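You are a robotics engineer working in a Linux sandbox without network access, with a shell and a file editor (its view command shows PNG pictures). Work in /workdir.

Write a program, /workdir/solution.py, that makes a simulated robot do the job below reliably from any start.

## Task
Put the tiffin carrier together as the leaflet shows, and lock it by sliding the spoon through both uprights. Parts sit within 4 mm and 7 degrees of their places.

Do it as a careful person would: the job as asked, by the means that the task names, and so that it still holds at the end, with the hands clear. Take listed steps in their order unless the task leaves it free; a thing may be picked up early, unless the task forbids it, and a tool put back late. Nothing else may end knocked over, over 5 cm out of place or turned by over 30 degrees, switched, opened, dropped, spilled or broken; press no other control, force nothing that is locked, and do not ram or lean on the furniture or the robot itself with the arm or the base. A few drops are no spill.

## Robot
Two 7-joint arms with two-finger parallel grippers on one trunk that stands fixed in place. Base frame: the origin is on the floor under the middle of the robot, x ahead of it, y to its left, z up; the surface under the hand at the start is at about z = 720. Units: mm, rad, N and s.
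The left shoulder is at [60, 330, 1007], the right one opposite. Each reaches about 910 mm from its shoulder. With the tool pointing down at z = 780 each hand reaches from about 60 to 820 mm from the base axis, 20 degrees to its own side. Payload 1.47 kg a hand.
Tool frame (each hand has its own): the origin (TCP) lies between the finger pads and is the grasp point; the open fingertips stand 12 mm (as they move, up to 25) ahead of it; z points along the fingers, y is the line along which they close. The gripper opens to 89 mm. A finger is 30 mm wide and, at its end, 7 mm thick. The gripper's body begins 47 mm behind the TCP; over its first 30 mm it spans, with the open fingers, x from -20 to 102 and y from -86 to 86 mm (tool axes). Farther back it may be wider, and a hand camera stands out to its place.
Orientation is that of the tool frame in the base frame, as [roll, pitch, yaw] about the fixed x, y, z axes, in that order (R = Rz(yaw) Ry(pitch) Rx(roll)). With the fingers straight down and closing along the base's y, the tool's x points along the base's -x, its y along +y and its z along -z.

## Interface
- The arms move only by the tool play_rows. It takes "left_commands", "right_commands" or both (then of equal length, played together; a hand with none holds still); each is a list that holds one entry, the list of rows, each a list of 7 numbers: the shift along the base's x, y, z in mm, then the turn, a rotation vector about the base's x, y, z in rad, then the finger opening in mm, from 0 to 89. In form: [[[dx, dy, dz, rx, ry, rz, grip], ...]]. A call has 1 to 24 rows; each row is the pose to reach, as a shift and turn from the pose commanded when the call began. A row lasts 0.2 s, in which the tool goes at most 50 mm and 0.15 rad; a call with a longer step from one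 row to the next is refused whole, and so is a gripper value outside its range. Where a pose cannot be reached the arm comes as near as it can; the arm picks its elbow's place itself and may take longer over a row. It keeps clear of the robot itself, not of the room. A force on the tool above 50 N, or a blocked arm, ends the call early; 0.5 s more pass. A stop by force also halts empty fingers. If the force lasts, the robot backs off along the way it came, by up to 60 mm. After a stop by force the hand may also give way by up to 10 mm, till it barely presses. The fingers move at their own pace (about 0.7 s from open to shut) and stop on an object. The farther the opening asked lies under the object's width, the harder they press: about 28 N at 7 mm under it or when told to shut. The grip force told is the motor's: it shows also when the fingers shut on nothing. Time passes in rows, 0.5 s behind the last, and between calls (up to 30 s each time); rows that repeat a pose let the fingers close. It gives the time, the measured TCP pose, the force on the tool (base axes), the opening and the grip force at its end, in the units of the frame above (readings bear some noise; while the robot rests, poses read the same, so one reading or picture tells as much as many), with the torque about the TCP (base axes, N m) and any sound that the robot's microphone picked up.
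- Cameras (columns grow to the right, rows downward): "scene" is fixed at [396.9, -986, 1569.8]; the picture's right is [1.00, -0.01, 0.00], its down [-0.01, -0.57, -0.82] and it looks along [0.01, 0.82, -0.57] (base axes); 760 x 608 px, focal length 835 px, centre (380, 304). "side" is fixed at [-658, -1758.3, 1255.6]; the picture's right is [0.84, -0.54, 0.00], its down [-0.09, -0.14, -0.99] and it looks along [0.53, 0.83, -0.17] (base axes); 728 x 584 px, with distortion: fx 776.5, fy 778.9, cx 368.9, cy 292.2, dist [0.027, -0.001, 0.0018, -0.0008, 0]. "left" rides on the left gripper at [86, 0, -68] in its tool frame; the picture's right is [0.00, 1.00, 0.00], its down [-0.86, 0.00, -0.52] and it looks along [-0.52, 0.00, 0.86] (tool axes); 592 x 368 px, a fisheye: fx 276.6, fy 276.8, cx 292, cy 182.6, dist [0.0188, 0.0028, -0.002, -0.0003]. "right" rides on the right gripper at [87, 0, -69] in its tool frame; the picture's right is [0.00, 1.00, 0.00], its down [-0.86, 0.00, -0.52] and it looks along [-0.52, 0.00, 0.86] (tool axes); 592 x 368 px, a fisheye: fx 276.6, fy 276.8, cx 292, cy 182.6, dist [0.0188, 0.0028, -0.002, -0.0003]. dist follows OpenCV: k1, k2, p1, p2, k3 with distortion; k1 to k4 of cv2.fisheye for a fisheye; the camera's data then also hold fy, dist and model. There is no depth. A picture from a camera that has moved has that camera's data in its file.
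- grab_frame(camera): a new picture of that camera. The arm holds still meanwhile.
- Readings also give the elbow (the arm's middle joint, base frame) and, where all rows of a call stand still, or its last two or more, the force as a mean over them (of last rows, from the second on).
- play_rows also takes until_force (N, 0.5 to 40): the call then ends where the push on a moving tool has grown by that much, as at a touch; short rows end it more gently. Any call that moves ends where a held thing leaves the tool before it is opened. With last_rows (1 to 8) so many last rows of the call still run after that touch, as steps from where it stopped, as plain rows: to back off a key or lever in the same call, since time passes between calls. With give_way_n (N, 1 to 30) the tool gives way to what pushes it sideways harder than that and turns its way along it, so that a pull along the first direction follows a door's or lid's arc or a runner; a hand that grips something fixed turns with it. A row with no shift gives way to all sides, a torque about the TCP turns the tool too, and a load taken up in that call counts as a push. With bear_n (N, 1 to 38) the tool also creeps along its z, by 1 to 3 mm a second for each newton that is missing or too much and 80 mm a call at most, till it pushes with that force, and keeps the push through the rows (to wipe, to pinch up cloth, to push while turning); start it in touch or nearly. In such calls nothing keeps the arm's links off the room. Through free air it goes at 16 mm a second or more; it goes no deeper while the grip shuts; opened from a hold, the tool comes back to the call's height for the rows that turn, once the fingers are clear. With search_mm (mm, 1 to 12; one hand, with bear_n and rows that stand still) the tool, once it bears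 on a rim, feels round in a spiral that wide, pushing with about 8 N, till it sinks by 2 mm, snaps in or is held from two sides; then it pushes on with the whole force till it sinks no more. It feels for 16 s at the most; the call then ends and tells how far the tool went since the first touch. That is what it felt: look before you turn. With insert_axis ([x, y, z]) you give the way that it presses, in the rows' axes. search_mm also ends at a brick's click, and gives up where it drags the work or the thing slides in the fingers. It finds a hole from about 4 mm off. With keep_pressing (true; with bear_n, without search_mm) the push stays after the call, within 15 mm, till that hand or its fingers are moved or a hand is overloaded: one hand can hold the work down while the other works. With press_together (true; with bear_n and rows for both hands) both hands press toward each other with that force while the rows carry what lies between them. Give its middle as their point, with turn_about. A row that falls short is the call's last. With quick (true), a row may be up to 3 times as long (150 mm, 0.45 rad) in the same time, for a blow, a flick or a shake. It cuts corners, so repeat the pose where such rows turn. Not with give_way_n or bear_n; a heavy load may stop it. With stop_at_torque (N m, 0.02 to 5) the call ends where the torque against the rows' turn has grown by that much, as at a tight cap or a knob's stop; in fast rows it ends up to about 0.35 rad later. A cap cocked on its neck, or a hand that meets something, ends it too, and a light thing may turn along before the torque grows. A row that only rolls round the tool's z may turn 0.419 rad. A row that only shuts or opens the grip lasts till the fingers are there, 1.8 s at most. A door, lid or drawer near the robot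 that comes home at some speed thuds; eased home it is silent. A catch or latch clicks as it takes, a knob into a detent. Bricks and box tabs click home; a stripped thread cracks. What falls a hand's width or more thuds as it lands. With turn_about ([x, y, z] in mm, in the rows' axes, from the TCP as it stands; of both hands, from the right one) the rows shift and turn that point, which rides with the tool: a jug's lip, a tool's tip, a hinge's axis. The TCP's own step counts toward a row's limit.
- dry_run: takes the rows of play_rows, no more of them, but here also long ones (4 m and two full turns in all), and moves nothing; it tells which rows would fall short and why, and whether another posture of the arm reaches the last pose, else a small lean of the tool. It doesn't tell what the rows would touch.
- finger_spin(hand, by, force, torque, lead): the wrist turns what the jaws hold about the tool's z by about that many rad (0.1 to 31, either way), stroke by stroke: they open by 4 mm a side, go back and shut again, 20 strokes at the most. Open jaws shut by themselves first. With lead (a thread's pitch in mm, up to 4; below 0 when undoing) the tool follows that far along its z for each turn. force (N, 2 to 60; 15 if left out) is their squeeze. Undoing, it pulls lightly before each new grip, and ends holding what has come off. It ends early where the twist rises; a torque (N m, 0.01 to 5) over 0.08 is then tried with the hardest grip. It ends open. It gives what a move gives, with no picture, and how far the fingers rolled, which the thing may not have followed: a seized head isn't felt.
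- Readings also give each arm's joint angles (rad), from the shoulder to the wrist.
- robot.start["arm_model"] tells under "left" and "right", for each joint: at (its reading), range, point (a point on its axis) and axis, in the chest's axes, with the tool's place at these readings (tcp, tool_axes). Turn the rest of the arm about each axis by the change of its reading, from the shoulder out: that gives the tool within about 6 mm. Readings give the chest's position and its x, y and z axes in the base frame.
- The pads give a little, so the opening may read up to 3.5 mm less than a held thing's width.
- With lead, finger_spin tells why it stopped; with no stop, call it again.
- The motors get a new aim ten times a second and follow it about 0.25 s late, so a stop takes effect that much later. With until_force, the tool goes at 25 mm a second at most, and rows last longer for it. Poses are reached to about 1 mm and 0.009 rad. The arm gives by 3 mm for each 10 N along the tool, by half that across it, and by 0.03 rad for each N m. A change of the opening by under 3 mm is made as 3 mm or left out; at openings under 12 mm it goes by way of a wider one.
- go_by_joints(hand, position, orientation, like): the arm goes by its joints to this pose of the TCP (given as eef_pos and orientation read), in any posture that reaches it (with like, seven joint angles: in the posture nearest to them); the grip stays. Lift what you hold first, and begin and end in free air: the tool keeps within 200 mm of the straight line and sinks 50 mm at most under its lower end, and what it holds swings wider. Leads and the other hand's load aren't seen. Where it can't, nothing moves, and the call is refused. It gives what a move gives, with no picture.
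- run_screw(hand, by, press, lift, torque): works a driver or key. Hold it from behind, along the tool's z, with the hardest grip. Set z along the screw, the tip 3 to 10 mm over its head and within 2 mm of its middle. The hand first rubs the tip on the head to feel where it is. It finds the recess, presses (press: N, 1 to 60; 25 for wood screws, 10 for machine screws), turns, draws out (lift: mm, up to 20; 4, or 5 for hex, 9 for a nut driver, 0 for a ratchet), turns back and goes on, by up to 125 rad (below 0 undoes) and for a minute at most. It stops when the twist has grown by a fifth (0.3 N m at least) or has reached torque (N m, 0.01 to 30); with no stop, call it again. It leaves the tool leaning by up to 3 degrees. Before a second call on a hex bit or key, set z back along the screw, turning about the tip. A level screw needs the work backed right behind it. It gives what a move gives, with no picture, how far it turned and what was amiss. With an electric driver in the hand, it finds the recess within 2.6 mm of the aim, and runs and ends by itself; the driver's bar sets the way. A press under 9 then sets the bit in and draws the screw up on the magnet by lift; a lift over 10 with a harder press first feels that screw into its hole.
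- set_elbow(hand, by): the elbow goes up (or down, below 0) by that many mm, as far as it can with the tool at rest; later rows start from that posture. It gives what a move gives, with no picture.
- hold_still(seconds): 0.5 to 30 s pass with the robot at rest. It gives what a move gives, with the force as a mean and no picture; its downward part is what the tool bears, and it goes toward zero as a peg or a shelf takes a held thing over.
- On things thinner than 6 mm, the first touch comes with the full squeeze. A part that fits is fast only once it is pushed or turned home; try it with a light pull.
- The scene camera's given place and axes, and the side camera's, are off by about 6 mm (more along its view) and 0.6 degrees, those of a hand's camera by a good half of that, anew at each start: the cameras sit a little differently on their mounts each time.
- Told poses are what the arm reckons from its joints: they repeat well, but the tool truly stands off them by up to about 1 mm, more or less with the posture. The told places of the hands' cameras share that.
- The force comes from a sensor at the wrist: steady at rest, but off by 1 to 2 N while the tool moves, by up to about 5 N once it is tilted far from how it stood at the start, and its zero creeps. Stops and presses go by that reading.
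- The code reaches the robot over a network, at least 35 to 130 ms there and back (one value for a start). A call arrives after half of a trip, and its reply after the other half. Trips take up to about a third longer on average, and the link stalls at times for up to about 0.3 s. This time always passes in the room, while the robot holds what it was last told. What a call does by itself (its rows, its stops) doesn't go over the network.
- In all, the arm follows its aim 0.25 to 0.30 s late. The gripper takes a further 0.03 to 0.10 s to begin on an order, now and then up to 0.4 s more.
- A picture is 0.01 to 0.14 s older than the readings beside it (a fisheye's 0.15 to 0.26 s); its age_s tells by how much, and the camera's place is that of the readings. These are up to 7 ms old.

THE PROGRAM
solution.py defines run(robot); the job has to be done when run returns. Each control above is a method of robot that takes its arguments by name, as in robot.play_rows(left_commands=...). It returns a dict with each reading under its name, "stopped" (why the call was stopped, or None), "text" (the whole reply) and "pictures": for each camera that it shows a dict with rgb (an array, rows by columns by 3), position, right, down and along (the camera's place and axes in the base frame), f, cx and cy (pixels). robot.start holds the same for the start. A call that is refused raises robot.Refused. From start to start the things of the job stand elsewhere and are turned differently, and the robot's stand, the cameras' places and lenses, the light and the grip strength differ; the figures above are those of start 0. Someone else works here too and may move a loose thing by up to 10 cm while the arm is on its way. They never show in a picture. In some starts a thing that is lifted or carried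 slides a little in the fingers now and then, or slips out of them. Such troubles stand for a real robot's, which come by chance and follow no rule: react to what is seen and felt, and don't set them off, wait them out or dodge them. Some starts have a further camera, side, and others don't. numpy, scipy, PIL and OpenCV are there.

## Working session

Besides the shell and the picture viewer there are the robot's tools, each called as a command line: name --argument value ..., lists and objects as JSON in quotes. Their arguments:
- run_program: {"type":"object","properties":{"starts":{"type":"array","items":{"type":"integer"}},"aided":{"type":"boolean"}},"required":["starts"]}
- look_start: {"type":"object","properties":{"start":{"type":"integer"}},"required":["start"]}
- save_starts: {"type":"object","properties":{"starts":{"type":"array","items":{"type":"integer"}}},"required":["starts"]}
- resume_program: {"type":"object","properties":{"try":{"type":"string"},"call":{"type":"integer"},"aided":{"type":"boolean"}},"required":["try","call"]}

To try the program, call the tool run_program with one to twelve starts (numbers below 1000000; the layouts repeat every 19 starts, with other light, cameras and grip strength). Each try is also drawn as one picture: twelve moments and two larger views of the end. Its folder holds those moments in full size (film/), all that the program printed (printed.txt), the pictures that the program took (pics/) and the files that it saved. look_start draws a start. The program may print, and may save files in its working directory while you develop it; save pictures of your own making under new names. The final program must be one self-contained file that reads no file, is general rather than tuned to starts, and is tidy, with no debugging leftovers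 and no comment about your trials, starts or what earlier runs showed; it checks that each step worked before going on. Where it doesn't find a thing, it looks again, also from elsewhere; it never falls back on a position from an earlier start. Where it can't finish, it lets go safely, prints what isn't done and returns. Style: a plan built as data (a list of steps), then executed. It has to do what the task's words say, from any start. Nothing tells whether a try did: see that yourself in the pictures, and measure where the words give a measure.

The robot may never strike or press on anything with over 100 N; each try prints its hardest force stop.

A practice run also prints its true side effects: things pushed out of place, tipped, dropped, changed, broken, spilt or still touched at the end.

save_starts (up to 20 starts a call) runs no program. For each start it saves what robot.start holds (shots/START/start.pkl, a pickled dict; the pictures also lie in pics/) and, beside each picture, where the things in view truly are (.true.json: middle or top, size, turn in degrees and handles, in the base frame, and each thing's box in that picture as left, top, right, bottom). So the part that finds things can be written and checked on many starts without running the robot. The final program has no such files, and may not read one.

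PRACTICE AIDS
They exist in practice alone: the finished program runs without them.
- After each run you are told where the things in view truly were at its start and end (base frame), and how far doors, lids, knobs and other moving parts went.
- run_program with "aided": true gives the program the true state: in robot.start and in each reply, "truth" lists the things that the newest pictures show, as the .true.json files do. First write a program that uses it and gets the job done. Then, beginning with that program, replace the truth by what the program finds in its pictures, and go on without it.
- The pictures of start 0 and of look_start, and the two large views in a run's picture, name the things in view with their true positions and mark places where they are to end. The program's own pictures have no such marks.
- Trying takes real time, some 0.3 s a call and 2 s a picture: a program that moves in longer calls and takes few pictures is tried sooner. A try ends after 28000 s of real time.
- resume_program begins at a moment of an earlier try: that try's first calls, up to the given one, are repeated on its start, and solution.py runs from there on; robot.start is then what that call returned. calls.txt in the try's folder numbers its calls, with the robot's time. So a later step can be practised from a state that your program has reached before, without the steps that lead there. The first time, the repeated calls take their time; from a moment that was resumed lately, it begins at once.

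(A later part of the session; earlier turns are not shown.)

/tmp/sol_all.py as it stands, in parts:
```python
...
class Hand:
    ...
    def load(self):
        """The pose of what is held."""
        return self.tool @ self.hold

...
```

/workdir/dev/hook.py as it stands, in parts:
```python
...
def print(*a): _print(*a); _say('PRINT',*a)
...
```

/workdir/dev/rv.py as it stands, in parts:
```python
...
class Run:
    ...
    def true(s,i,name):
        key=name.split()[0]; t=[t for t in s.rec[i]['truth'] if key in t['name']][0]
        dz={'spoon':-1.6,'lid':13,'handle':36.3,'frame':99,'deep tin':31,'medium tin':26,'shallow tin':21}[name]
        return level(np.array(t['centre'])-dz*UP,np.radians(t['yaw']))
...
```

```bash
cd /workdir && head -c 29000 src/e_job.py
```

```text
# ---------------------------------------------------------------- the job

@dataclass
class Step:
    """Bring a part home along a straight way. Places are in the frame's axes."""
    part: str
    home: tuple                         # of the part's origin
    way: tuple                          # from there outward
    clear: float                        # how far out the part is clear of the carrier
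    stops: tuple                        # how far out it halts for a look; the last but one is past all uprights' edges
    seated: bool = True                 # whether its way ends against something
    hover: float = 0.0                  # how far above that way it is carried
    watched: bool = False               # whether the other hand watches it from the side


PLAN = [
    Step("deep tin", (0, 0, 3.7), (0, 0, 1), 207, (153, 135, 7)),
    Step("medium tin", (0, 0, 59.8), (0, 0, 1), 151, (107, 89, 7)),
    Step("shallow tin", (0, 0, 105.7), (0, 0, 1), 105, (71, 53, 7)),
    Step("lid", (0, 0, 141.8), (0, 0, 1), 69, (58, 40, 7)),
    Step("handle", (0, 0, 150.5), (0, 0, 1), 60, (32, 14, 7)),
    Step("spoon", (17.9, 0, 175.6), (1, 0, 0), 165, (146, 133, 25, 14, 5), seated=False, hover=2.6, watched=True),
]

SURVEY = {"left": [(400, 430, 3.9), (520, 330, 2.1), (480, 130, 5.1)],      # x, y and yaw of the tool
          "right": [(400, -300, 2.4), (520, -200, 4.2), (480, 0, 1.2)]}
WORKSPACE = (200, 950, -480, 720)
ATTEMPTS = 20
STEEPEST = 0.7                          # how far a tool may slant near the table
SLIDES = [pose((x, 0, z), (0, pivot, 0)) for pivot in (0, -0.06, 0.06, -0.15, 0.15, -0.3, 0.3)     # in the tool's axes
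          for x, z in ((0, 0), (-5, 0), (5, 0), (0, 5), (0, 11), (0, 17), (0, 24))]
TILTS = [pose(turn=turn) for turn in ((0, 0, 0), (0.2, 0, 0), (-0.2, 0, 0), (0, 0.2, 0), (0, -0.2, 0))]
MEETING_PLACES = [level((x, y, TABLE + 370), yaw) @ rolled(roll) for x in (400, 480, 560) for y in (-150, 0, 150)
                  for yaw in np.arange(12) * np.pi / 6 for roll in np.arange(24) * np.pi / 12]
CONVINCING = 0.37                       # the least merit of a fit that is believed


class Job:
    def __init__(self, robot):
        self.hands = [Hand(robot, name) for name in ("left", "right")]
        self.hand = self.hands[0]       # the one at work
        self.loose = make_parts()       # by name; a part leaves when it is home
        self.frame = self.loose.pop("frame")
        self.carrier = replace(self.frame, name="carrier")      # the frame with all that is on it
        self.seat = np.zeros(3)         # how far its top part stands off its axis
        self.spoon_rest, self.leaflet = Part("spoon rest", spoon_rest_shape()), make_leaflet()
        self.first_places = []          # where the things stood at the beginning
        self.step = self.part = None    # the step in hand and its part
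        self.misses = Counter()         # by hand and grasp, how often it has failed on the part as that lies now

    def partner(self, hand):
        return self.hands[hand is self.hands[0]]

    @property
    def idle(self):
        return self.partner(self.hand)

    def use(self, hand):
        self.hand = hand
        self.idle.park()

    def others(self, part):
        """The things on the table besides the part and the load."""
        loads = [hand.held for hand in self.hands]
        return [thing for thing in (self.carrier, self.spoon_rest, self.leaflet, *self.loose.values())
                if thing is not part and thing not in loads and thing.pose is not None]

    def blockers(self, part):
        things = [(thing.shape, thing.pose) for thing in self.others(part) if thing not in (self.spoon_rest, self.leaflet)]
        return lambda view: view.own + things + (view.load if part is not self.hand.held else [])

    def turns(self):
        """The turns about the frame's axis at which the step can be done."""
        return max(self.frame.twins(np.eye(4)), self.part.twins(np.eye(4)), key=len)

    def place(self, turn, out):
        """The part's pose so far out on its way."""
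        return self.carrier.pose @ turn @ level(np.add(self.step.home, np.multiply(self.step.way, out)))

    def progress(self, T):
        """For the part at T: its turn, how far out it is, and its distance and angle off its way."""
        turn = min(self.turns(), key=lambda turn: norm(difference(self.place(turn, 0), T)[3:]))
        out = apply(inv(self.place(turn, 0)), T[:3, 3]) @ self.step.way
        off = difference(T, self.place(turn, out))
        return turn, out, norm(off[:3]), norm(off[3:]) if self.part.period else tilt_of(T)

    def in_carrier(self, T):
        _, out, distance, _ = self.progress(T)
        return -20 < out < self.step.clear and distance < 40

    # ------------------------------------------------------------ looking

    def tour(self, shift=(0, 0, 0)):
        """Pictures of the whole table, by hand. A hand with a load goes last."""
        views = {}
        for hand in sorted(self.hands, key=lambda hand: bool(hand.held)):
            self.use(hand)
            hand.grip, views[hand] = hand.grip if hand.held else 89, []
            for place in np.add(SURVEY[hand.name], shift):
                hand.travel(pointing_down((*place[:2], TABLE + 340), place[2]))
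                views[hand].append(hand.picture())
        return views

    def survey(self):
        """Calibrate the cameras and find all parts."""
        things, views = [self.carrier, *self.loose.values()], self.tour()
        for hand in self.hands:
            calibrate(hand, views[hand], [], (10, 7, 5, 3, 2, 1.5, 1, 1))
        for thing in things:
            self.spot(thing, sum(views.values(), []), WORKSPACE)
        landmarks = [(thing.shape, thing.pose, self.blockers(thing)) for thing in things if thing.pose is not None]
        for hand in self.hands:
            calibrate(hand, views[hand], landmarks, (2, 1.5, 1, 1, 1))
        for thing in things:
            if not self.spot(thing, sum(views.values(), [])):
                self.hunt(thing)
        self.spot(self.leaflet, sum(views.values(), []), WORKSPACE)
        self.first_places = np.array([thing.pose[:2, 3] for thing in things])
        self.spoon_rest.pose = self.loose["spoon"].pose

    def search(self, part, views, region):
        """(handicap, fit) for the places in the region where the part may be; the unlikelier has to fit better."""
        blockers = self.blockers(part)
        fits = [(0.01, search_lying(part, lie, views, blockers, region)) for lie in part.lies]
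        if part is self.part and inside(region, self.carrier.pose):
            guesses = [self.place(turn, out) @ tilt for turn in self.turns()[:2] for tilt in TILTS
                       for out in np.arange(-6, self.step.clear - 8, 6)]
            fits.append((0.03, fit_loosely(part.shape, guesses, views, blockers, 4)))
        if part is self.part and part.pickups and len(views) > 1:
            fits.append((0.05, search_leaning(part, views, blockers, region)))
        return [(handicap, f) for handicap, f in fits if f.shown.min() > 8 and part.lowest(f.pose) > TABLE - (6 if part.profile else 2.5)]

    def spot(self, part, views, region=None):
        """Update the part's pose if the views show it there or, with a region, anywhere in that."""
        fits = self.search(part, views, region) if region else []
        if part.pose is not None:
            spread = ON_TABLE if part.lies_flat() and not part.fallen else PERCHED
            fits.append((0, fit(part.shape, part.pose, views, self.blockers(part), spread)))
        if part is self.part:           # it cannot be on the table under the carrier
            fits = [(handicap, f) for handicap, f in fits if f.pose[2, 3] > TABLE + 1.5 or gap(f.pose, self.carrier.pose) > 60]
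        doubt, found = cheapest((handicap - f.merit, f.pose) for handicap, f in fits)
        if doubt > -CONVINCING:
            return False
        if part.profile:                # a flat part's roll does not show
            found = heading(found[:3, 3], found[:3, 0])
        before = found if part.pose is None else part.pose
        part.pose = min(part.twins(found), key=lambda T: norm(difference(T, before)[3:]))
        return True

    def find(self, part):
        """Look for a part where it should be, then around there, then everywhere."""
        carrier = self.carrier
        if part.fallen:
            views = [view for turn in (-1.6, 1.6) for view in self.study(part, self.hand.over(part.pose, turn))]
        else:
            views = self.study(part, self.hand.aim)
        if inside(around(part.pose, 150), carrier.pose):
            if self.spot(carrier, views) or self.spot(carrier, views, around(carrier.pose)):
                self.align(views)
        if not part.fallen and self.spot(part, views):
            return
        if not self.spot(part, views, around(part.pose, 250)):
            self.hunt(part)
        if not self.hand.held:
            self.use(min(self.hands, key=lambda hand: norm(hand.shoulder - part.pose[:3, 3])))
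            lengthwise = self.hand.over(part.pose, wrap(yaw_of(part.pose) - self.hand.bearing(part.pose), np.pi))
            if not self.spot(part, self.study(part, lengthwise), around(part.pose, 60)):
                raise Setback(f"the {part.name} is not where it seemed to be")

    def hunt(self, part):
        """Search the whole table for the part, each time from other places."""
        for shift in ((-40, 50, 0.3), (40, -50, -0.3)):
            views = sum(self.tour(shift).values(), [])
            if part is self.part:
                self.spot(self.carrier, views, WORKSPACE)
            if self.spot(part, views, WORKSPACE):
                return
        raise Stuck(f"the {part.name} cannot be found")

    def vantages(self, part, near):
        """The tool poses to the two sides of near from which the part shows best."""
        hand, blockers, across = self.hand, self.blockers(part), level((0, 0, 0), yaw_of(near))

        def worth(tool):
            camera = Camera(hand, tool)
            own_eye = apply(inv(part.pose), camera.pose[:3, 3])
            points, tangents, weights, _ = part.shape.outline(own_eye)
            weights = weights * camera.sees(apply(part.pose, points), blockers(camera))
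            weights *= norm(np.cross(tangents, unit(own_eye - points)), axis=1) / norm(own_eye - points, axis=1)
            return min(weights[points[:, 0] > 0].sum(), weights[points[:, 0] < 0].sum()) / (1 + hand.strain(tool) / 20)

        centre = pose(part.pose[:3, 3], rotvec(near)) if hand.held else pointing_down(part.pose[:3, 3], yaw_of(near))
        return [max((hand.aloft(pose(apply(across, np.array([x, side * y, 0]))) @ centre)
                     for x in (-50, 10, 70) for y in (60, 110, 160)), key=worth) for side in (-1, 1)]

    def study(self, part, near):
        """Pictures of the part from both sides of near."""
        views = []
        for tool in sorted(self.vantages(part, near), key=lambda T: gap(T, self.hand.aim)):
            self.hand.travel(tool)
            views += self.look()
        return views

    def side_view(self):
        view, hand = self.idle.picture(), self.hand
        view.own.append((hand_shape(hand.opening, whole=True), hand.tool))
        view.load = [(hand.held.shape, hand.load)]
        return view

    def look(self, just_taken=False):
        """The working hand's picture, and the other's if it is watching. They tell how the load sits."""
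        hand, part = self.hand, self.hand.held
        views = [hand.picture()]
        if not part:
            return views
        views += [] if self.idle.parked else [self.side_view()]
        blockers, watched = self.blockers(part), len(views) > 1
        kept = fit(part.shape, hand.load, views, blockers, SLID if just_taken or watched else SNUG, (2, 1.5, 1, 1))
        slid = fit_loosely(part.shape, [hand.tool @ slide @ hand.hold for slide in SLIDES], views, blockers, 3)
        best = slid if slid.merit > max(kept.merit + (0.01 if watched else 0.1), CONVINCING) else kept
        if best.best_share < 0.27:
            raise Setback(f"the {part.name} cannot be made out in the fingers")
        if just_taken or watched or part.shift(hand.load, best.pose) > 2.5:
            hand.hold = inv(hand.tool) @ best.pose
        for view in views:
            view.load = [(part.shape, hand.load)]
        return views

    def align(self, views):
        """Refine the carrier's pose by the frame's own edges."""
        carrier, blockers = self.carrier, self.blockers(self.carrier)
        stack = [(carrier.shape, carrier.pose)]
        frame = fit(self.frame.shape, carrier.pose, views, lambda view: blockers(view) + stack, ON_TABLE, (1.5, 1, 1, 1))
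        if frame.seen > 120:
            carrier.pose = frame.pose

    def check_carrier(self, views):
        carrier = self.carrier
        now = fit(carrier.shape, carrier.pose, views, self.blockers(carrier), (3, 3, 0.02, 1e-4, 1e-4, 0.01))
        if now.seen > 35 and (now.best_share < 0.27 or gap(now.pose, carrier.pose) > 4 / len(views)):
            raise Setback("the carrier has moved")

    def post_watcher(self, tools):
        """Bring the idle hand to the side of the load's way, if there is room, and take its bearings by the carrier."""
        watcher, carrier = self.idle, self.carrier
        cost, post = self.best_post(self.hand, tools)
        if cost < np.inf and watcher.can_follow([post]):
            watcher.grip = 89
            watcher.travel(post)
            seen = fit(carrier.shape, carrier.pose, [self.side_view()], self.blockers(carrier), SHIFTED)
            if seen.merit < 0.3:
                raise Setback("the carrier has moved")
            watcher.tool = carrier.pose @ inv(seen.pose) @ watcher.tool

    # ------------------------------------------------------------ choosing

    def crowding(self, tools, grasp):
        """What it costs that the hand, open for this grasp, comes near other things at these tool poses."""
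        if max(map(slant_of, tools)) > STEEPEST:
            return np.inf
        body = hand_shape(grasp.opening, whole=True)
        points = np.vstack([apply(thing.pose, thing.bulk) for thing in self.others(self.part)])
        room = min(body.clearance(apply(inv(T), points[norm(points - T[:3, 3], axis=1) < 240])) for T in tools)
        return np.inf if room < 1 else max(16 - room, 0) ** 2 / 12

    def best_post(self, hand, tools):
        """(cost, tool pose) of the partner's best place for a side view while the hand is at these tool poses."""
        watcher, carrier, busy = self.partner(hand), self.carrier, hand.footprint(tools)

        def cost(post):
            way = [pose(share * difference(watcher.rest, post)[:3]) @ post for share in (0, 0.2, 0.4, 0.6)]
            room = norm(watcher.footprint(way)[:, None] - busy, axis=-1).min()
            slant = np.cos(yaw_of(post) - yaw_of(carrier.pose))
            return np.inf if room < 150 else watcher.strain(post) + 8 * slant ** 2 + (max(220 - room, 0) / 30) ** 2

        posts = [pointing_down(apply(level(carrier.pose[:3, 3], yaw), np.array([distance, 0, 310])), yaw, lean)
                 for yaw in np.arange(0, 2 * np.pi, 0.2) for distance, lean in ((130, -0.45), (180, -0.6))]
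        return cheapest((cost(post), post) for post in posts)

    def easiest_turn(self, hand, hold):
        """(cost, turn) of the easiest way to bring the part home with this hold."""
        best = np.inf, None
        for turn in self.turns():
            tools = [self.place(turn, out) @ inv(hold) for out in np.linspace(0, self.step.clear, 4)]
            cost = max(map(hand.strain, tools))
            if cost < best[0]:
                cost += self.crowding(tools, self.part.grasps[0])
            if cost < best[0] and self.step.watched:
                cost += min(self.best_post(hand, tools)[0], 25)
            best = cheapest([best, (cost, turn)])
        return best

    def onward_cost(self, hand, grasp):
        """What it costs to get the part home from this grasp, if need be by way of the other hand."""
        direct = self.easiest_turn(hand, inv(grasp.carrying))[0] if grasp in self.part.grasps else np.inf
        if direct < np.inf:
            return direct
        return 100 + min(self.easiest_turn(self.partner(hand), inv(self.part.grasps[0].carrying))[0], 30)

    def choose_grasp(self):
        """Choose a hand and its grasp; return the turn to the part's twin on which it is used."""
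        part, options = self.part, []
        grasps = part.pickups if part.fallen and part.profile else [*part.grasps, *part.pickups]
        for hand, grasp in itertools.product(self.hands, grasps):
            onward = None
            for twin in part.twins(np.eye(4)):
                tools = [raised(part.pose @ twin @ grasp.closing, height) for height in (0, 35, 70, 140, 210)]
                cost = grasp.cost + 10 * self.misses[hand, grasp] + max(map(hand.strain, tools[:3])) + (hand is not self.hand)
                if cost < np.inf and lowest_point(tools[0], grasp.opening) + grasp.deeper > TABLE + 0.4:
                    onward = self.onward_cost(hand, grasp) if onward is None else onward
                    options.append((cost + onward + self.crowding(tools, grasp), hand, grasp, twin))
        for _, hand, grasp, twin in affordable(options, 12):
            closing = part.pose @ twin @ grasp.closing
            self.use(hand)
            if hand.can_follow([hand.aloft(hand.aim), hand.aloft(closing), closing]):
                hand.grasp = grasp
                return twin
        raise Setback(f"the {part.name} cannot be reached")

    def free_places(self):
        """Level poses on bare table, among or before the places where the things stood."""
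        ground = Delaunay(np.vstack([self.first_places, self.first_places * (0, 1) + (380, 0)]))
        spots = np.mgrid[WORKSPACE[0]:WORKSPACE[1]:20, WORKSPACE[2]:WORKSPACE[3]:20].reshape(2, -1).T
        taken = np.vstack([apply(thing.pose, thing.bulk)[:, :2] for thing in self.others(self.part)])
        return [level((*spot, TABLE), yaw) for spot in spots[ground.find_simplex(spots) >= 0]
                if norm(taken - spot, axis=1).min() > 85 for yaw in np.arange(8) * np.pi / 4]

    def meeting_cost(self, own, other):
        """What it costs that the working and the idle hand meet at these tool poses, each from its own side."""
        hand, idle, slants = self.hand, self.idle, np.array([slant_of(own), slant_of(other)])
        if slants.max() > 1.7 or hand.side * (hand.wrist(own) - idle.wrist(other))[1] < 150:
            return np.inf
        over_carrier = max(250 - gap(at_height(own, TABLE), self.carrier.pose), 0)
        return hand.strain(own) + max(idle.strain(other), idle.strain(drawn_back(other, 90))) + 4 * slants @ slants + (over_carrier / 60) ** 2

    # ------------------------------------------------------------ handling

    def pick(self):
        twin = self.choose_grasp()
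        hand, grasp, part, planned = self.hand, self.hand.grasp, self.part, self.part.pose

        def closing():
            return part.pose @ twin @ grasp.closing

        self.misses[hand, grasp] += 1
        hand.grip = grasp.opening
        hand.travel(closing())
        hand.feel_to(hand.within_reach(raised(closing(), 65)))
        if not self.spot(part, self.look(), around(part.pose)):
            raise Setback(f"the {part.name} is not where it was")
        if part.shift(planned, part.pose) > 18:
            self.misses.clear()
            raise Setback(f"the {part.name} has moved")
        hand.feel_to(raised(closing(), 50))
        hand.feel_to(raised(closing(), grasp.deeper / 3), touch=4)
        if not self.spot(part, self.look()) or gap(closing(), hand.tool) > 5 + grasp.deeper / 3:
            raise Setback(f"the {part.name} is not between the fingers")
        if grasp.deeper:
            hand.go(raised(closing(), 3))
            if not hand.go(drawn_back(closing(), -grasp.deeper), step=1, touch=3):
                hand.go(drawn_back(hand.aim, -1))
        else:
            hand.go(closing())
        hand.take(part, part.pose @ twin)
        self.misses.clear()
        part.fallen = bool(part.profile) and grasp in part.pickups
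        if not self.in_carrier(hand.load):
            hand.go(raised(hand.aim, 25), step=10)
        self.look(just_taken=True)

    def meet(self, offers):
        """Bring the load before the idle hand, in the air.

        An offer begins with a cost and that hand's tool pose in the load's frame; the hand halts short of
        that pose. Returns the offer that was taken, or None if the hands cannot meet.
        """
        hand, idle, grip = self.hand, self.idle, inv(self.hand.hold)
        options = [(offer[0] + self.meeting_cost(T @ grip, T @ offer[1]), T, offer)
                   for offer in affordable(offers, 6) for T in MEETING_PLACES]
        for _, T, offer in affordable(options, 40):
            own, other = T @ grip, T @ offer[1]
            if hand.can_follow([hand.aloft(hand.aim), own]) and idle.can_follow([drawn_back(other, 90), other]):
                hand.travel(own)
                idle.grip = 89
                idle.travel(drawn_back(other, 90))
                return offer
        return None

    def tell_side(self):
        """Show a flat load edge-on to the idle hand, to learn which of its sides is the upper one."""
        hand, part = self.hand, self.part
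        if not self.meet([(0, rolled(roll) @ pointing_down((BOWL_X - 20, 0, 20), 0)) for roll in (-np.pi / 2, np.pi / 2)]):
            raise Stuck(f"the {part.name} cannot be shown to the other hand")
        views = self.look()
        upright, flipped = (fit(part.profile, hand.load @ rolled(roll), views[1:], self.blockers(part), SLID)
                            for roll in (0, np.pi))
        if flipped.merit > upright.merit:
            hand.hold = hand.hold @ rolled(np.pi)
        part.fallen = False
        self.idle.park()

    def hand_over(self):
        """Pass the load to the other hand. False if the hold does not allow that."""
        giver, taker, part = self.hand, self.idle, self.part
        body, offers = apply(inv(giver.hold), hand_shape(giver.grasp.opening, whole=True).bulk()), []
        for grasp, twin in itertools.product([*part.grasps, *part.pickups], part.twins(np.eye(4))):
            tool = drawn_back(twin @ grasp.closing, -grasp.deeper)
            if hand_shape(grasp.opening, whole=True).clearance(apply(inv(tool), body)) > 8:
                offers.append((grasp.cost + self.onward_cost(taker, grasp), tool, grasp, twin))
        offer = self.meet(offers)
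        if not offer:
            return False
        _, tool, taker.grasp, twin = offer
        taker.grip = taker.grasp.opening
        for distance in (45, 0):
            self.look()
            taker.feel_to(drawn_back(giver.load @ tool, distance), touch=4)
        taker.take(part, giver.load @ twin)
        self.hand = taker
        giver.release()
        self.withdraw()
        self.look(just_taken=True)
        return True

    def withdraw(self):
        """Take the idle hand away from the working one."""
        idle = self.idle
        if gap(idle.aim, self.hand.aim) < 150:
            idle.release()
            idle.go(idle.within_reach(drawn_back(idle.aim, 70)), step=10)
        idle.park()

    def approach(self):
        """Make sure of the carrier's place; return the turn to use and the pictures."""
        hand, carrier, expected = self.hand, self.carrier, self.carrier.pose
        turn = self.easiest_turn(hand, hand.hold)[1]
        views = self.study(carrier, self.place(turn, self.step.clear) @ inv(hand.hold))
        if not (self.spot(carrier, views[-1:], around(expected)) and self.spot(carrier, views)):
            self.find(carrier)
            raise Setback("the carrier is not where it was")
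        if gap(carrier.pose, expected) > 10:
            raise Setback("the carrier is not where it was")
        self.align(views)
        return turn, views

    def thread(self):
        """Bring the load from stop to stop, looking at each and feeling its way between them."""
        hand, step = self.hand, self.step
        turn, views = self.approach()

        def tool(out):
            nesting = self.part.round_plan and out <= step.stops[-1]
            return pose(self.carrier.pose[:3, :3] @ self.seat * nesting + step.hover * UP) @ self.place(turn, out) @ inv(hand.hold)

        def look_and_correct(out):
            latest = self.look()
            self.check_carrier(latest)
            if out >= step.stops[0]:
                views.append(latest[0])
                self.align(views)
            if np.abs(difference(tool(out), hand.aim) * (1, 1, 1, 100, 100, 100)).max() > 0.4:
                hand.feel_to(tool(out), step=2, touch=4)

        hand.travel(tool(step.clear))
        hand.feel_to(tool(step.clear))
        if step.watched:
            self.post_watcher([tool(out) for out in np.linspace(0, step.clear, 4)])
        outward = self.place(turn, 0)[:3, :3] @ step.way
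        for out, end in zip((step.clear, *step.stops), step.stops):
            look_and_correct(out)
            if out - end > 20:
                hand.feel_to(tool(end), touch=4)
                continue
            before = hand.force()
            if not hand.go(tool(end), step=1.5, touch=3) or (hand.force() - before) @ outward > 1.0:
                raise Setback(f"the {step.part} has met an upright")
        look_and_correct(step.stops[-1])

    def slide(self, end, **how):
        """Move the load along its way, from where it is, till it is that far out. False after a touch."""
        turn, out, _, _ = self.progress(self.hand.load)
        shift = self.place(turn, end)[:3, 3] - self.place(turn, out)[:3, 3]
        return self.hand.go(pose(shift) @ self.hand.aim, **how)

    def insert(self):
        hand, step = self.hand, self.step
        _, out, distance, angle = self.progress(hand.load)
        if not (-20 < out < step.stops[-2] + 2 and distance < 4 and angle < 0.09):
            self.back_off()
            self.thread()
        end = -4 if step.seated else 0
        touched = not self.slide(end, step=1, touch=3)
        if touched and step.seated and 1.5 < self.progress(hand.load)[1] < 8:
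            self.slide(end, step=1, touch=8)
        out = self.progress(hand.load)[1]
        if touched and out > (4.5 if step.seated else 2.5):
            raise Setback(f"the {step.part} has stopped {out:.0f} mm short")
        self.let_go(hand.load)

    def let_go(self, T):
        """Leave the load at T."""
        self.part.pose = T
        self.hand.release()
        self.hand.feel_to(raised(self.hand.aim, 35))

    def put_down(self, places):
        """Put the load down at the easiest of these places. False if none will do."""
        hand, grip = self.hand, inv(self.hand.hold)
        options = [(hand.strain(T @ grip) + gap(T, self.carrier.pose) / 30, T) for T in places]
        cost, place = cheapest((cost + self.crowding([T @ grip], hand.grasp), T) for cost, T in affordable(options, 80))
        if cost == np.inf:
            return False
        hand.travel(place @ grip)
        if hand.go(hand.within_reach(raised(place @ grip, 40)), touch=4):
            hand.go(raised(place @ grip, -30), step=1.5, touch=3)
        self.let_go(place)
        return True

    def set_aside(self):
        """Put the load down as it was laid out, within easy reach. False if the hold does not allow that."""
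        return self.put_down([self.spoon_rest.pose] if self.part.lies[0].height else self.free_places())

    def get_rid(self):
        """Put the load down on bare table, however it sits in the fingers."""
        if not self.put_down([pointing_down(T[:3, 3] + 50 * UP, yaw_of(T)) @ self.hand.hold for T in self.free_places()]):
            raise Stuck(f"there is no room to put the {self.part.name} down")
        self.part.fallen = True

    def back_off(self):
        """Rise clear of everything, with the load if there is one."""
        hand = self.hand
        if not hand.held:
            hand.release()
        elif self.in_carrier(hand.load) and not self.slide(self.step.clear, touch=10):
            raise Setback(f"the {self.part.name} is caught in the carrier")
        hand.go(hand.aloft(hand.aim))
        self.withdraw()

    def take_stock(self):
        """See what has become of the part. True if it is home."""
        hand, part = self.hand, self.part
        self.back_off()
        if hand.held:
            try:
                self.look()
                return False
            except Setback:
                self.get_rid()
        self.find(part)
        part.fallen &= not self.in_carrier(part.pose)
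        _, out, distance, angle = self.progress(part.pose)
        return abs(out) < 2.8 and distance < 3.5 and angle < 0.09

    def advance(self):
        """Take the part and bring it home or, if the hold does n
```

```bash
cd /workdir && tail -c +28900 src/e_job.py; cat dev/hook.py dev/drop.py dev/t_leaf.py dev/off.py dev/ed.py dev/resume.py dev/rv.py
```

```text
ngle < 0.09

    def advance(self):
        """Take the part and bring it home or, if the hold does not allow that, prepare a better one."""
        if not self.hand.held:
            self.pick()
        if self.part.fallen:
            self.tell_side()
        if self.hand.grasp in self.part.grasps and self.easiest_turn(self.hand, self.hand.hold)[0] < np.inf:
            self.insert()
        elif not (self.set_aside() or self.hand_over()):
            self.get_rid()

    def carry_out(self, step):
        """Each round but the first begins by checking what the one before has achieved."""
        self.step, self.part = step, self.loose[step.part]
        for attempt in range(ATTEMPTS):
            try:
                if attempt and self.take_stock():
                    return self.add_to_carrier()
                self.advance()
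            except Setback as setback:
                print(f"Setback: {setback}.")
        raise Stuck(f"the {step.part} would not go home")

    def add_to_carrier(self):
        part, carrier, height = self.loose.pop(self.step.part), self.carrier, self.step.home[2]
        if self.step.seated:
            self.seat = np.clip(apply(inv(carrier.pose), part.pose[:3, 3]), -1.8, 1.8) * (1, 1, 0)
            rim = [Lie([(z + height, marks) for z, marks in part.lies[0].plan[:1]])]
            self.carrier = replace(carrier, shape=carrier.shape.joined(part.shape, self.seat + height * UP),
                                   lies=rim if part.round_plan else carrier.lies)

    def leave(self):
        """Put down what is still held and clear the hands."""
        self.hand = max(self.hands, key=lambda hand: (bool(hand.held), hand is self.hand))
        self.back_off()
        if self.hand.held and not self.set_aside():
            self.get_rid()
        self.hand.park()


def run(robot):
    job, left = Job(robot), list(PLAN)
    try:
        job.survey()
        while left:
            job.carry_out(left[0])
            print(f"The {left.pop(0).part} is in place.")
    except (Stuck, Setback, robot.Refused) as reason:
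        print(f"Stopping: {reason}. Not done: {', '.join(step.part for step in left)}.")
    try:
        job.leave()
    except (Stuck, Setback, robot.Refused) as reason:
        print(f"The hands are not clear: {reason}.")


# ======== debug hook (dev builds only)
import pickle as _pk, time as _tm, traceback as _tb, base64 as _b64, zlib as _z
_LOG=[]; _S={'t':0,'job':None,'truth':None,'n':0,'rel':None,'ck':{}}
_RESUME=None
def _f(a,n=1): return '['+' '.join('%.*f'%(n,v) for v in a)+']'
def _say(*a): _LOG.append(('say','%d %.0fs '%(_S['n'],_S['t'])+' '.join(map(str,a))))
_print=print
def print(*a): _print(*a); _say('PRINT',*a)
_DZ={'spoon':-1.6,'lid':13,'handle':36.3,'carrier':99,'deep tin':31,'medium tin':26,'shallow tin':21}
def _true(name):
    key={'carrier':'frame'}.get(name,name).split()[0]
    for t in _S['truth'] or []:
        if key in t['name']: return t
def _err(part,T):
    t=_true(part.name)
    if not t: return ''
    c=apply(T,np.array([0,0,_DZ[part.name]]))
    return 'err %s yaw %.1f tilt %.1f/%s'%(_f(c-t['centre']),np.degrees(wrap(yaw_of(T)-np.radians(t['yaw']),part.period or 1e-9)),np.degrees(tilt_of(T)),t['tilt'])
class _Robot:
    def __init__(s,r,start): s.r=r; s.start=start; s.Refused=r.Refused
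    def __getattr__(s,n):
        def call(**k):
            _S['n']+=1
            try: r=getattr(s.r,n)(**k)
            except s.Refused as e: _say('REFUSED',n,e); raise
            _S['t']=r.get('time',_S['t'])
            if r.get('truth'): _S['truth']=r.get('truth')
            if n=='dry_run' and 'short' in r['text']: _say('dry',r['text'][:200])
            if n in('play_rows','hold_still'):
                j=_S['job']; h=[x for x in ('left','right') if x+'_commands' in k]; h=h[0] if h else j.hand.name
                extra=[l[:90] for l in r['text'].split('\n') if l and not l.startswith(('time','left_','right_','chest','left joints','head pan','right joints','stopped in row','truth'))]
                if r['stopped'] or extra or n=='hold_still': _say(n,(r['stopped'] or '')[:70],extra,_f(r[h+'_eef_pos']),'F',_f(r[h+'_wrist_force'],2),'w',r[h+'_grip_width'])
                t=j.part and r.get('truth') and _true(j.part.name)
                if t:
                    T=pose(r[h+'_eef_pos'],Rotation.from_euler('xyz',r[h+'_orientation']).as_rotvec())
                    held=j.hand and j.hand.held
                    rel=np.r_[apply(inv(T),np.array(t['centre'])) if held else t['centre'],np.degrees(wrap(np.radians(t['yaw'])-(yaw_of(T) if held else 0))),t['tilt']]
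                    if _S['rel'] is None or np.abs(rel-_S['rel']).max()>1.9:
                        _S['rel']=rel; _say('   TRUE',j.part.name,'in tool' if held else 'at',_f(rel),t['foot_top_z'],'tool',_f(T[:3,3],0),'w',r[h+'_grip_width'])
            return r
        return call
_picture=Hand.picture
def _pic(s):
    v=_picture(s); j=_S['job']; v.index=sum(e[0]=='view' for e in _LOG)
    _LOG.append(('view',dict(i=v.index,hand=s.name,tool=v.tool,mount=s.mount,opening=s.opening,held=s.held and s.held.name,hold=s.hold,truth=_S['truth'],jpg=cv2.imencode('.png',v.rgb)[1],loose={k:p.pose for k,p in j.loose.items()},carrier=j.carrier.pose)))
    return v
Hand.picture=_pic
_fit=fit
def fit(shape,start,views,*a,**k):
    f=_fit(shape,start,views,*a,**k); _S.setdefault('fits',[]).append(f); return f
def _ff(f): return '%.2f%s%d'%(f.merit,_f(f.confirmed/(f.shown+3),2),f.seen)
def _wrap(name,after):
    old=getattr(Job,name)
    def new(s,*a,**k):
        _S['fits']=[]; _S['hold']=s.hand.hold
        try: r=old(s,*a,**k)
        except Setback:
            _say(name,'raised',[_ff(f) for f in _S['fits'][-4:]]); raise
        after(s,r,*a,**k); return r
    setattr(Job,name,new)
def _best(): return ' '.join(_ff(f) for f in sorted(_S['fits'],key=lambda f:-f.merit)[:2])
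_wrap('spot',lambda s,r,p,views,region=None:_say('spot',p.name,[v.index for v in views],r,' '.join('%d:'%(100*h)+_ff(f) for h,f in (_S['cands'] if region else [])),'last',_ff(_S['fits'][-1]) if _S['fits'] else '',*((_f(p.pose[:3,3]),'%.1f'%np.degrees(yaw_of(p.pose)),_err(p,p.pose)) if p.pose is not None else ())))
_wrap('look',lambda s,v,**k:s.hand.held and _say('hold',[w.index for w in v],s.hand.held.name,'kept',_ff(_S['fits'][0]),'slid',_ff(max(_S['fits'][1:],key=lambda f:f.merit)),'NEW' if s.hand.hold is not _S['hold'] else '',_f(s.hand.hold[:3,3]),_f(np.degrees(rotvec(pose(turn=(np.pi,0,0))@s.hand.hold))),'w',s.hand.opening,_err(s.hand.held,s.hand.load)))
_wrap('align',lambda s,r,views:_say('align',_best(),_f(s.carrier.pose[:2,3]),'%.1f'%np.degrees(yaw_of(s.carrier.pose)),_err(s.carrier,s.carrier.pose)))
_wrap('check_carrier',lambda s,r,v:_say('check',[w.index for w in v],_best(),_f(difference(_S['fits'][-1].pose,s.carrier.pose)[:2])))
_wrap('post_watcher',lambda s,r,t:_say('watcher',_f(s.idle.aim[:3,3]),'%.0f'%np.degrees(yaw_of(s.idle.aim)),_best(),_S['fits'] and _f(difference(_S['fits'][-1].pose,s.carrier.pose)*(1,1,1,57,57,57))))
def _truly(s):
    t,c=_true(s.part.name),_true('carrier')
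    return 'TRULY %s yaw %.0f tilt %s'%(_f(apply(inv(level(np.array(c['centre'])-99*UP,np.radians(c['yaw']))),np.array(t['centre'])-_DZ[s.part.name]*UP)),np.degrees(wrap(np.radians(t['yaw']-c['yaw']),np.pi)),t['tilt']) if t and c else ''
_wrap('take_stock',lambda s,r:s.hand.held or _say('home',s.part.name,r,_f(s.progress(s.part.pose)[1:],2),_truly(s)))
_wrap('choose_grasp',lambda s,r:_say('=== grasp',s.part.name,s.hand.name,_f(s.hand.grasp.closing[:3,3]),_f(s.hand.grasp.closing[:3,2],2),_f(s.hand.grasp.closing[:3,0],2),'twin %.0f'%np.degrees(yaw_of(r))))
_wrap('meet',lambda s,r,o:_say('=== meet',r is not None,*[(h.name,_f(h.tool[:3,3],0),'z',_f(h.tool[:3,2],2),'x',_f(h.tool[:3,0],2)) for h in (s.hand,s.idle)]))
_wrap('tell_side',lambda s,r:_say('=== side',[_ff(f) for f in _S['fits'][-2:]],_err(s.part,s.hand.load)))
_wrap('hand_over',lambda s,r:_say('=== handed over',r,s.hand.name,_err(s.part,s.hand.load)))
_wrap('put_down',lambda s,r,p:_say('=== put down',r,_f(s.part.pose[:3,3])))
_cand=Job.search
def _cands(s,*a): _S['cands']=_cand(s,*a); return _S['cands']
Job.search=_cands
_let=Job.let_go
def _let_go(s,T): _say('let go',_f((inv(s.carrier.pose)@s.hand.load)[:3,3]),_truly(s)); _let(s,T)
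Job.let_go=_let_go
_carry=Job.carry_out
def _carry_out(s,step):
    _S['ck'][step.part]=dict(n=_S['n'],hands=[{k:getattr(h,k) for k in ('mount','aim','grip','tool','opening','roll')} for h in s.hands],hand=s.hands.index(s.hand),loose={k:p.pose for k,p in s.loose.items()},carrier=s.carrier.pose,first=s.first_places,rest=s.spoon_rest.pose,seat=s.seat)
    _say('######## STEP',step.part); _carry(s,step)
Job.carry_out=_carry_out
_init=Job.__init__
def _new(s,r): _init(s,r); _S['job']=s
Job.__init__=_new
_run=run
def run(robot):
    start=robot.start
    if _RESUME:
        start,name,ck=_pk.loads(_z.decompress(_b64.b64decode(_RESUME))); _S['n']=ck['n']
        def survey(s):
            for h,d in zip(s.hands,ck['hands']): h.__dict__.update(d)
            for k,T in ck['loose'].items(): s.loose[k].pose=T
            s.hand=s.hands[ck['hand']]; s.carrier.pose=ck['carrier']; s.first_places=ck['first'] if 'rest' in ck else np.array([T[:2,3] for T in ck['first'].values()]); s.spoon_rest.pose=ck['rest'] if 'rest' in ck else ck['first']['spoon']; s.seat=ck.get('seat',np.zeros(3))
        done=[]
        while PLAN[0].part!=name: done.append(PLAN.pop(0))
        def survey2(s):
            for st in done: s.step=st; s.carrier.pose=s.loose[st.part].pose=np.eye(4); s.add_to_carrier()
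            survey(s)
        Job.survey=survey2
    t0=_tm.process_time()
    try: _run(_Robot(robot,start))
    except Exception: print(_tb.format_exc())
    finally:
        _say('cpu %.0f'%(_tm.process_time()-t0))
        open('log.txt','w').write('\n'.join(e[1] for e in _LOG if e[0]=='say')+'\n')
        _pk.dump(({k:v for k,v in start.items()},[e[1] for e in _LOG if e[0]=='view']),open('views.pkl','wb'))
        _pk.dump(_S['ck'],open('ck.pkl','wb'))


# ======== drop harness (dev only): the part is dropped on purpose instead of being inserted
_DROPS={'handle':2,'spoon':2}
_SHORT=True
_rng=None
_insert=Job.insert
class _Next(Exception): pass
def _drop_insert(s):
    global _rng
    hand,part=s.hand,s.part
    if _rng is None: _rng=np.random.default_rng(int(abs(s.carrier.pose[0,3])*1000))
    if _DROPS.get(part.name,0)<=0:
        if _SHORT and part.name=='handle':
            s.set_aside(); s.back_off(); raise _Next()
        return _insert(s)
    _DROPS[part.name]-=1
    if _SHORT:
        taken=np.vstack([apply(t.pose,t.bulk)[:,:2] for t in s.others(part)])
        c=[T for T in s.free_places() if hand.strain(T@inv(hand.hold))<3 and T[0,3]>350]
        c=sorted(c,key=lambda T:-norm(taken-T[:2,3],axis=1).min())[:120]
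        T=at_height(c[_rng.integers(len(c))]@inv(hand.hold),TABLE+290)
    else:
        turn=s.easiest_turn(hand,hand.hold)[1]
        rows=hand.route([hand.aloft(s.place(turn,s.step.clear)@inv(hand.hold))],20,0.1)
        rows=[R for R in rows if gap(at_height(R@hand.hold,TABLE),s.carrier.pose)>130] or rows[:1]
        T=at_height(rows[_rng.integers(len(rows))],TABLE+290)
    hand.travel(T)
    T=at_height(hand.aim,TABLE+_rng.uniform(130,290))@pose(turn=_rng.normal(0,0.22,3)*(1,0.6,0))
    hand.go(T)
    _say('!!!! DROP',part.name,_f(hand.tool[:3,3]))
    hand.held=None; hand.set_grip(60)
    part.pose,part.fallen=part.lies[0].at(level((*hand.load[:2,3],TABLE),yaw_of(hand.load))),True
    raise Setback('dropped on purpose')
Job.insert=_drop_insert
if _SHORT: del PLAN[:4]
_carry2=Job.carry_out
def _carry3(s,step):
    try: _carry2(s,step)
    except _Next: pass
    except Stuck as e:
        if not _SHORT: raise
        print('STUCK',e); s.leave()
Job.carry_out=_carry3
import sys; sys.path.insert(0,'/workdir/dev')
from t_fall import *
ims=[]
for d in sys.argv[1:]:
    R=Run(d); job=job_at(R,7,'deep tin'); job.part=None; views=[R.view(i) for i in range(6)]
    t=[t for r in R.rec for t in r['truth'] or [] if t['name']=='leaflet']
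    t0=time.process_time(); fits=job.search(job.leaflet,views,WORKSPACE); ok=job.spot(job.leaflet,views,WORKSPACE)
    T=fits[0][1].pose if fits else np.eye(4)
    print(d,ok,[('%.2f'%f.merit,f.confirmed/(f.shown+3),f.shown) for _,f in fits],apply(T,np.array([0,96,0]))[:2],'%.0f'%np.degrees(yaw_of(T)),t and (t[0]['centre'],t[0]['yaw']),'%.0fs'%((time.process_time()-t0)/2),flush=True)
    v=max(views,key=lambda v:v.sees(apply(T,job.leaflet.bulk[::9])).sum()); ims.append(lab(draw(v,[(job.leaflet.shape,T)],1,lambda v:v.own),d))
mont(ims,3)
import sys,pickle,glob,time
sys.path.insert(0,'/workdir/dev')
src=''.join(open(f).read() for f in sorted(glob.glob('/workdir/src/*.py')))
open('/tmp/sol_all.py','w').write(src)
sys.path.insert(0,'/tmp')
from sol_all import *
from mont import mont,lab
np.set_printoptions(precision=2,suppress=True,linewidth=160)
class Fake:
    class Refused(Exception): pass
    def __init__(s,start): s.start=start
def truth_of(tr):
    out={}
    for t in tr:
        n=t['name'].replace('tiffin','').strip(); out[n]=t
    return out
def load_survey(n):
    start,log=pickle.load(open(f'/workdir/runs/008_start{n}/survey.pkl','rb'))
    rb=Fake(start); hands={k:Hand(rb,k) for k in ('left','right')}; views={'left':[],'right':[]}
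    for k,tool,rgb,op in log:
        h=hands[k]; h.tool=tool; h.opening=op; views[k].append(View(h,rgb))
    return start,hands,views
def draw(view,items,sc=2,blockers=None):
    im=cv2.resize(view.rgb[:,:,::-1],None,fx=sc,fy=sc,interpolation=cv2.INTER_CUBIC).copy()
    for shape,T in items:
        p,_,w,key=shape.outline(apply(inv(T),view.pose[:3,3])); p=apply(T,p)
        if not len(p): continue
        s=view.sees(p,blockers(view) if blockers else ())
        for (u,v),k in zip(view.project(p[s]),key[s]):
            x,y=int(round((u+.5)*sc-.5)),int(round((v+.5)*sc-.5))
            im[y:y+1+(sc>2),x:x+1+(sc>2)]=(255,0,255) if k else (255,255,0)
    return im
G='/workdir/src/a_geometry.py'; V='/workdir/src/b_vision.py'; P='/workdir/src/c_parts.py'; H='/workdir/src/d_hand.py'; J='/workdir/src/e_job.py'; K='/workdir/dev/hook.py'
def sub(f,a,b):
    s=open(f).read(); assert s.count(a)==1,(f,a,s.count(a)); open(f,'w').write(s.replace(a,b))
def between(f,a,b,new):
    s=open(f).read(); i=s.index(a); j=s.index(b,i); open(f,'w').write(s[:i]+new+s[j:])
# usage: resume.py RUN_FOLDER STEP [extra.py]  -> builds solution.py that resumes at that step; prints the call number
import sys,pickle,zlib,base64,subprocess,numpy as np
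d='/workdir/runs/'+sys.argv[1]; name=sys.argv[2]
start,_=pickle.load(open(d+'/views.pkl','rb')); ck=pickle.load(open(d+'/ck.pkl','rb'))[name]
start=dict(start); start['pictures']={k:{**p,'rgb':np.zeros_like(p['rgb'])} for k,p in start['pictures'].items() if k in('left','right')}
blob=base64.b64encode(zlib.compress(pickle.dumps((start,name,ck)))).decode()
subprocess.run(['/workdir/dev/build.sh','dev/hook.py',*sys.argv[3:]],cwd='/workdir')
s=open('/workdir/solution.py').read().replace('_RESUME=None','_RESUME=%r'%blob); open('/workdir/solution.py','w').write(s)
print('call',ck['n'])
import sys; sys.path.insert(0,'/workdir/dev')
from off import *
class Run:
    def __init__(s,name):
        d=glob.glob(f'/workdir/runs/{name}*')[0] if not name.startswith('/') else name
        if glob.glob(f'/workdir/runs/{name}'): d=f'/workdir/runs/{name}'
        s.start,s.rec=pickle.load(open(d+'/views.pkl','rb')); s.hands={k:Hand(Fake(s.start),k) for k in ('left','right')}; s.parts=make_parts()
        for r in s.rec: s.hands[r['hand']].mount=r['mount']
    def view(s,i):
        r=s.rec[i]; h=s.hands[r['hand']]; h.tool=r['tool']; h.opening=r['opening']; h.held=s.parts.get(r['held']); h.hold=r['hold']
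        return View(h,cv2.imdecode(r['jpg'],1))
    def true(s,i,name):
        key=name.split()[0]; t=[t for t in s.rec[i]['truth'] if key in t['name']][0]
        dz={'spoon':-1.6,'lid':13,'handle':36.3,'frame':99,'deep tin':31,'medium tin':26,'shallow tin':21}[name]
        return level(np.array(t['centre'])-dz*UP,np.radians(t['yaw']))
    def items(s,i):
        r=s.rec[i]; it=[(s.parts[k].shape,T) for k,T in r['loose'].items() if T is not None and k!=r['held']]
        if r['carrier'] is not None: it.append((s.parts['frame'].shape,r['carrier']))
        if r['held']: it.append((s.parts[r['held']].shape,r['tool']@s.rec[min(i+1,len(s.rec)-1)]['hold']))
        return it
if __name__=='__main__':
    R=Run(sys.argv[1]); sc=int(sys.argv[2]); ids=list(map(int,sys.argv[3:]))
    mont([lab(draw(R.view(i),R.items(i) if sc>0 else [],abs(sc),lambda v:v.own),i) for i in ids],max(1,3//abs(sc)+(abs(sc)==2)))
```

```bash
cd /workdir && cat dev/t_fall.py | head -30; PYTHONPATH=dev python - <<'E'
import json,glob
for n in range(19):
    f=glob.glob(f'shots/{n}/pics/*scene*.true.json')+glob.glob(f'shots/{n}/*scene*.true.json')
    t=json.load(open(f[0]))
    t=t if isinstance(t,list) else t.get('things',t)
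    print(n,[(x['name'][-7:],[round(v) for v in x['centre'][:2]],round(x['yaw'])) for x in t if 'leaf' in x['name'] or 'handle' in x['name'] or 'frame' in x['name']], max(round(x['centre'][0]) for x in t if 'leaf' not in x['name']))
E
```

```text
# offline: find fallen parts in recorded views
import sys; sys.path.insert(0,'/workdir/dev')
from rv import *
def job_at(R,i,name):
    job=Job(Fake(R.start)); job.hands=[R.hands['left'],R.hands['right']]; r=R.rec[i]; job.hand=R.hands[r['hand']]
    for st in PLAN:
        job.step=st
        if st.part==name: break
        job.carrier.pose=job.loose[st.part].pose=np.eye(4); job.add_to_carrier()
    job.carrier.pose=r['carrier']
    for k,p in job.loose.items(): p.pose=r['loose'][k]
    job.spoon_rest.pose=R.rec[8]['loose']['spoon']; job.part=job.loose[name]
    return job
if __name__=='__main__':
  ims=[]
  for a in sys.argv[1:]:
    run,name,ids=a.split(':'); ids=list(map(int,ids.split(',')))
    R=Run(run); job=job_at(R,ids[0],name); views=[R.view(i) for i in ids]; p=job.part; t0=time.process_time()
    t=[t for t in R.rec[ids[0]]['truth'] if name in t['name']]
    fits=[f for _,f in job.search(p,views,around(p.pose,250))]
    print(a,'true',t and (t[0]['centre'],t[0]['yaw'],t[0]['tilt']),'%.0fs'%(time.process_time()-t0))
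    for f in fits: print('   %.2f'%f.merit,f.confirmed/(f.shown+3),f.shown,None if f.pose is None else (f.pose[:3,3],np.degrees(Rotation.from_matrix(f.pose[:3,:3]).as_euler('xyz'))))
    b=best_of(fits)
    ims+=[lab(draw(v,[(p.shape,b.pose)],1,job.blockers(p)),i) for v,i in zip(views[:2],ids)]
  mont(ims,2)
0 [('n frame', [448, 164], 71), (' handle', [607, -4], 141), ('leaflet', [800, -87], -87)] 607
1 [('n frame', [501, 103], 149), (' handle', [574, -63], -156), ('leaflet', [805, -202], -85)] 630
2 [('n frame', [332, 53], -74), (' handle', [470, 17], 76), ('leaflet', [760, -140], -93)] 533
3 [('n frame', [338, 224], -27), (' handle', [668, 272], 36), ('leaflet', [731, -70], -94)] 668
4 [('n frame', [397, 42], 78), (' handle', [492, -133], -42), ('leaflet', [735, -270], -80)] 530
5 [('n frame', [348, 124], -128), (' handle', [535, -22], -1)] 535
6 [('n frame', [540, 225], -43), (' handle', [664, 61], -19)] 878
7 [('n frame', [474, 149], 80), (' handle', [572, -143], -133), ('leaflet', [763, -27], -89)] 580
8 [('n frame', [282, 151], -178), (' handle', [540, 103], 97)] 540
9 [('n frame', [557, -148], -90), (' handle', [586, -4], 57)] 630
10 [('n frame', [427, 144], -13), (' handle', [608, -56], 66), ('leaflet', [811, -75], -81)] 630
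11 [('n frame', [457, 68], 52), (' handle', [626, 26], 95)] 630
12 [('n frame', [404, 98], 109), (' handle', [630, 57], 139), ('leaflet', [715, -271], -84)] 630
13 [('n frame', [492, 95], 65), (' handle', [551, -69], -116)] 580
14 [('n frame', [372, 110], 30), (' handle', [570, 75], -11)] 607
15 [('n frame', [304, 20], 55), (' handle', [477, -42], -99), ('leaflet', [741, -165], -83)] 568
16 [('n frame', [415, 8], -47), (' handle', [504, -159], 0), ('leaflet', [708, -286], -85)] 530
17 [('n frame', [352, 105], 40), (' handle', [496, 68], -66), ('leaflet', [706, -199], -88)] 530
18 [('n frame', [486, 43], -8), (' handle', [488, -146], -129)] 580
```

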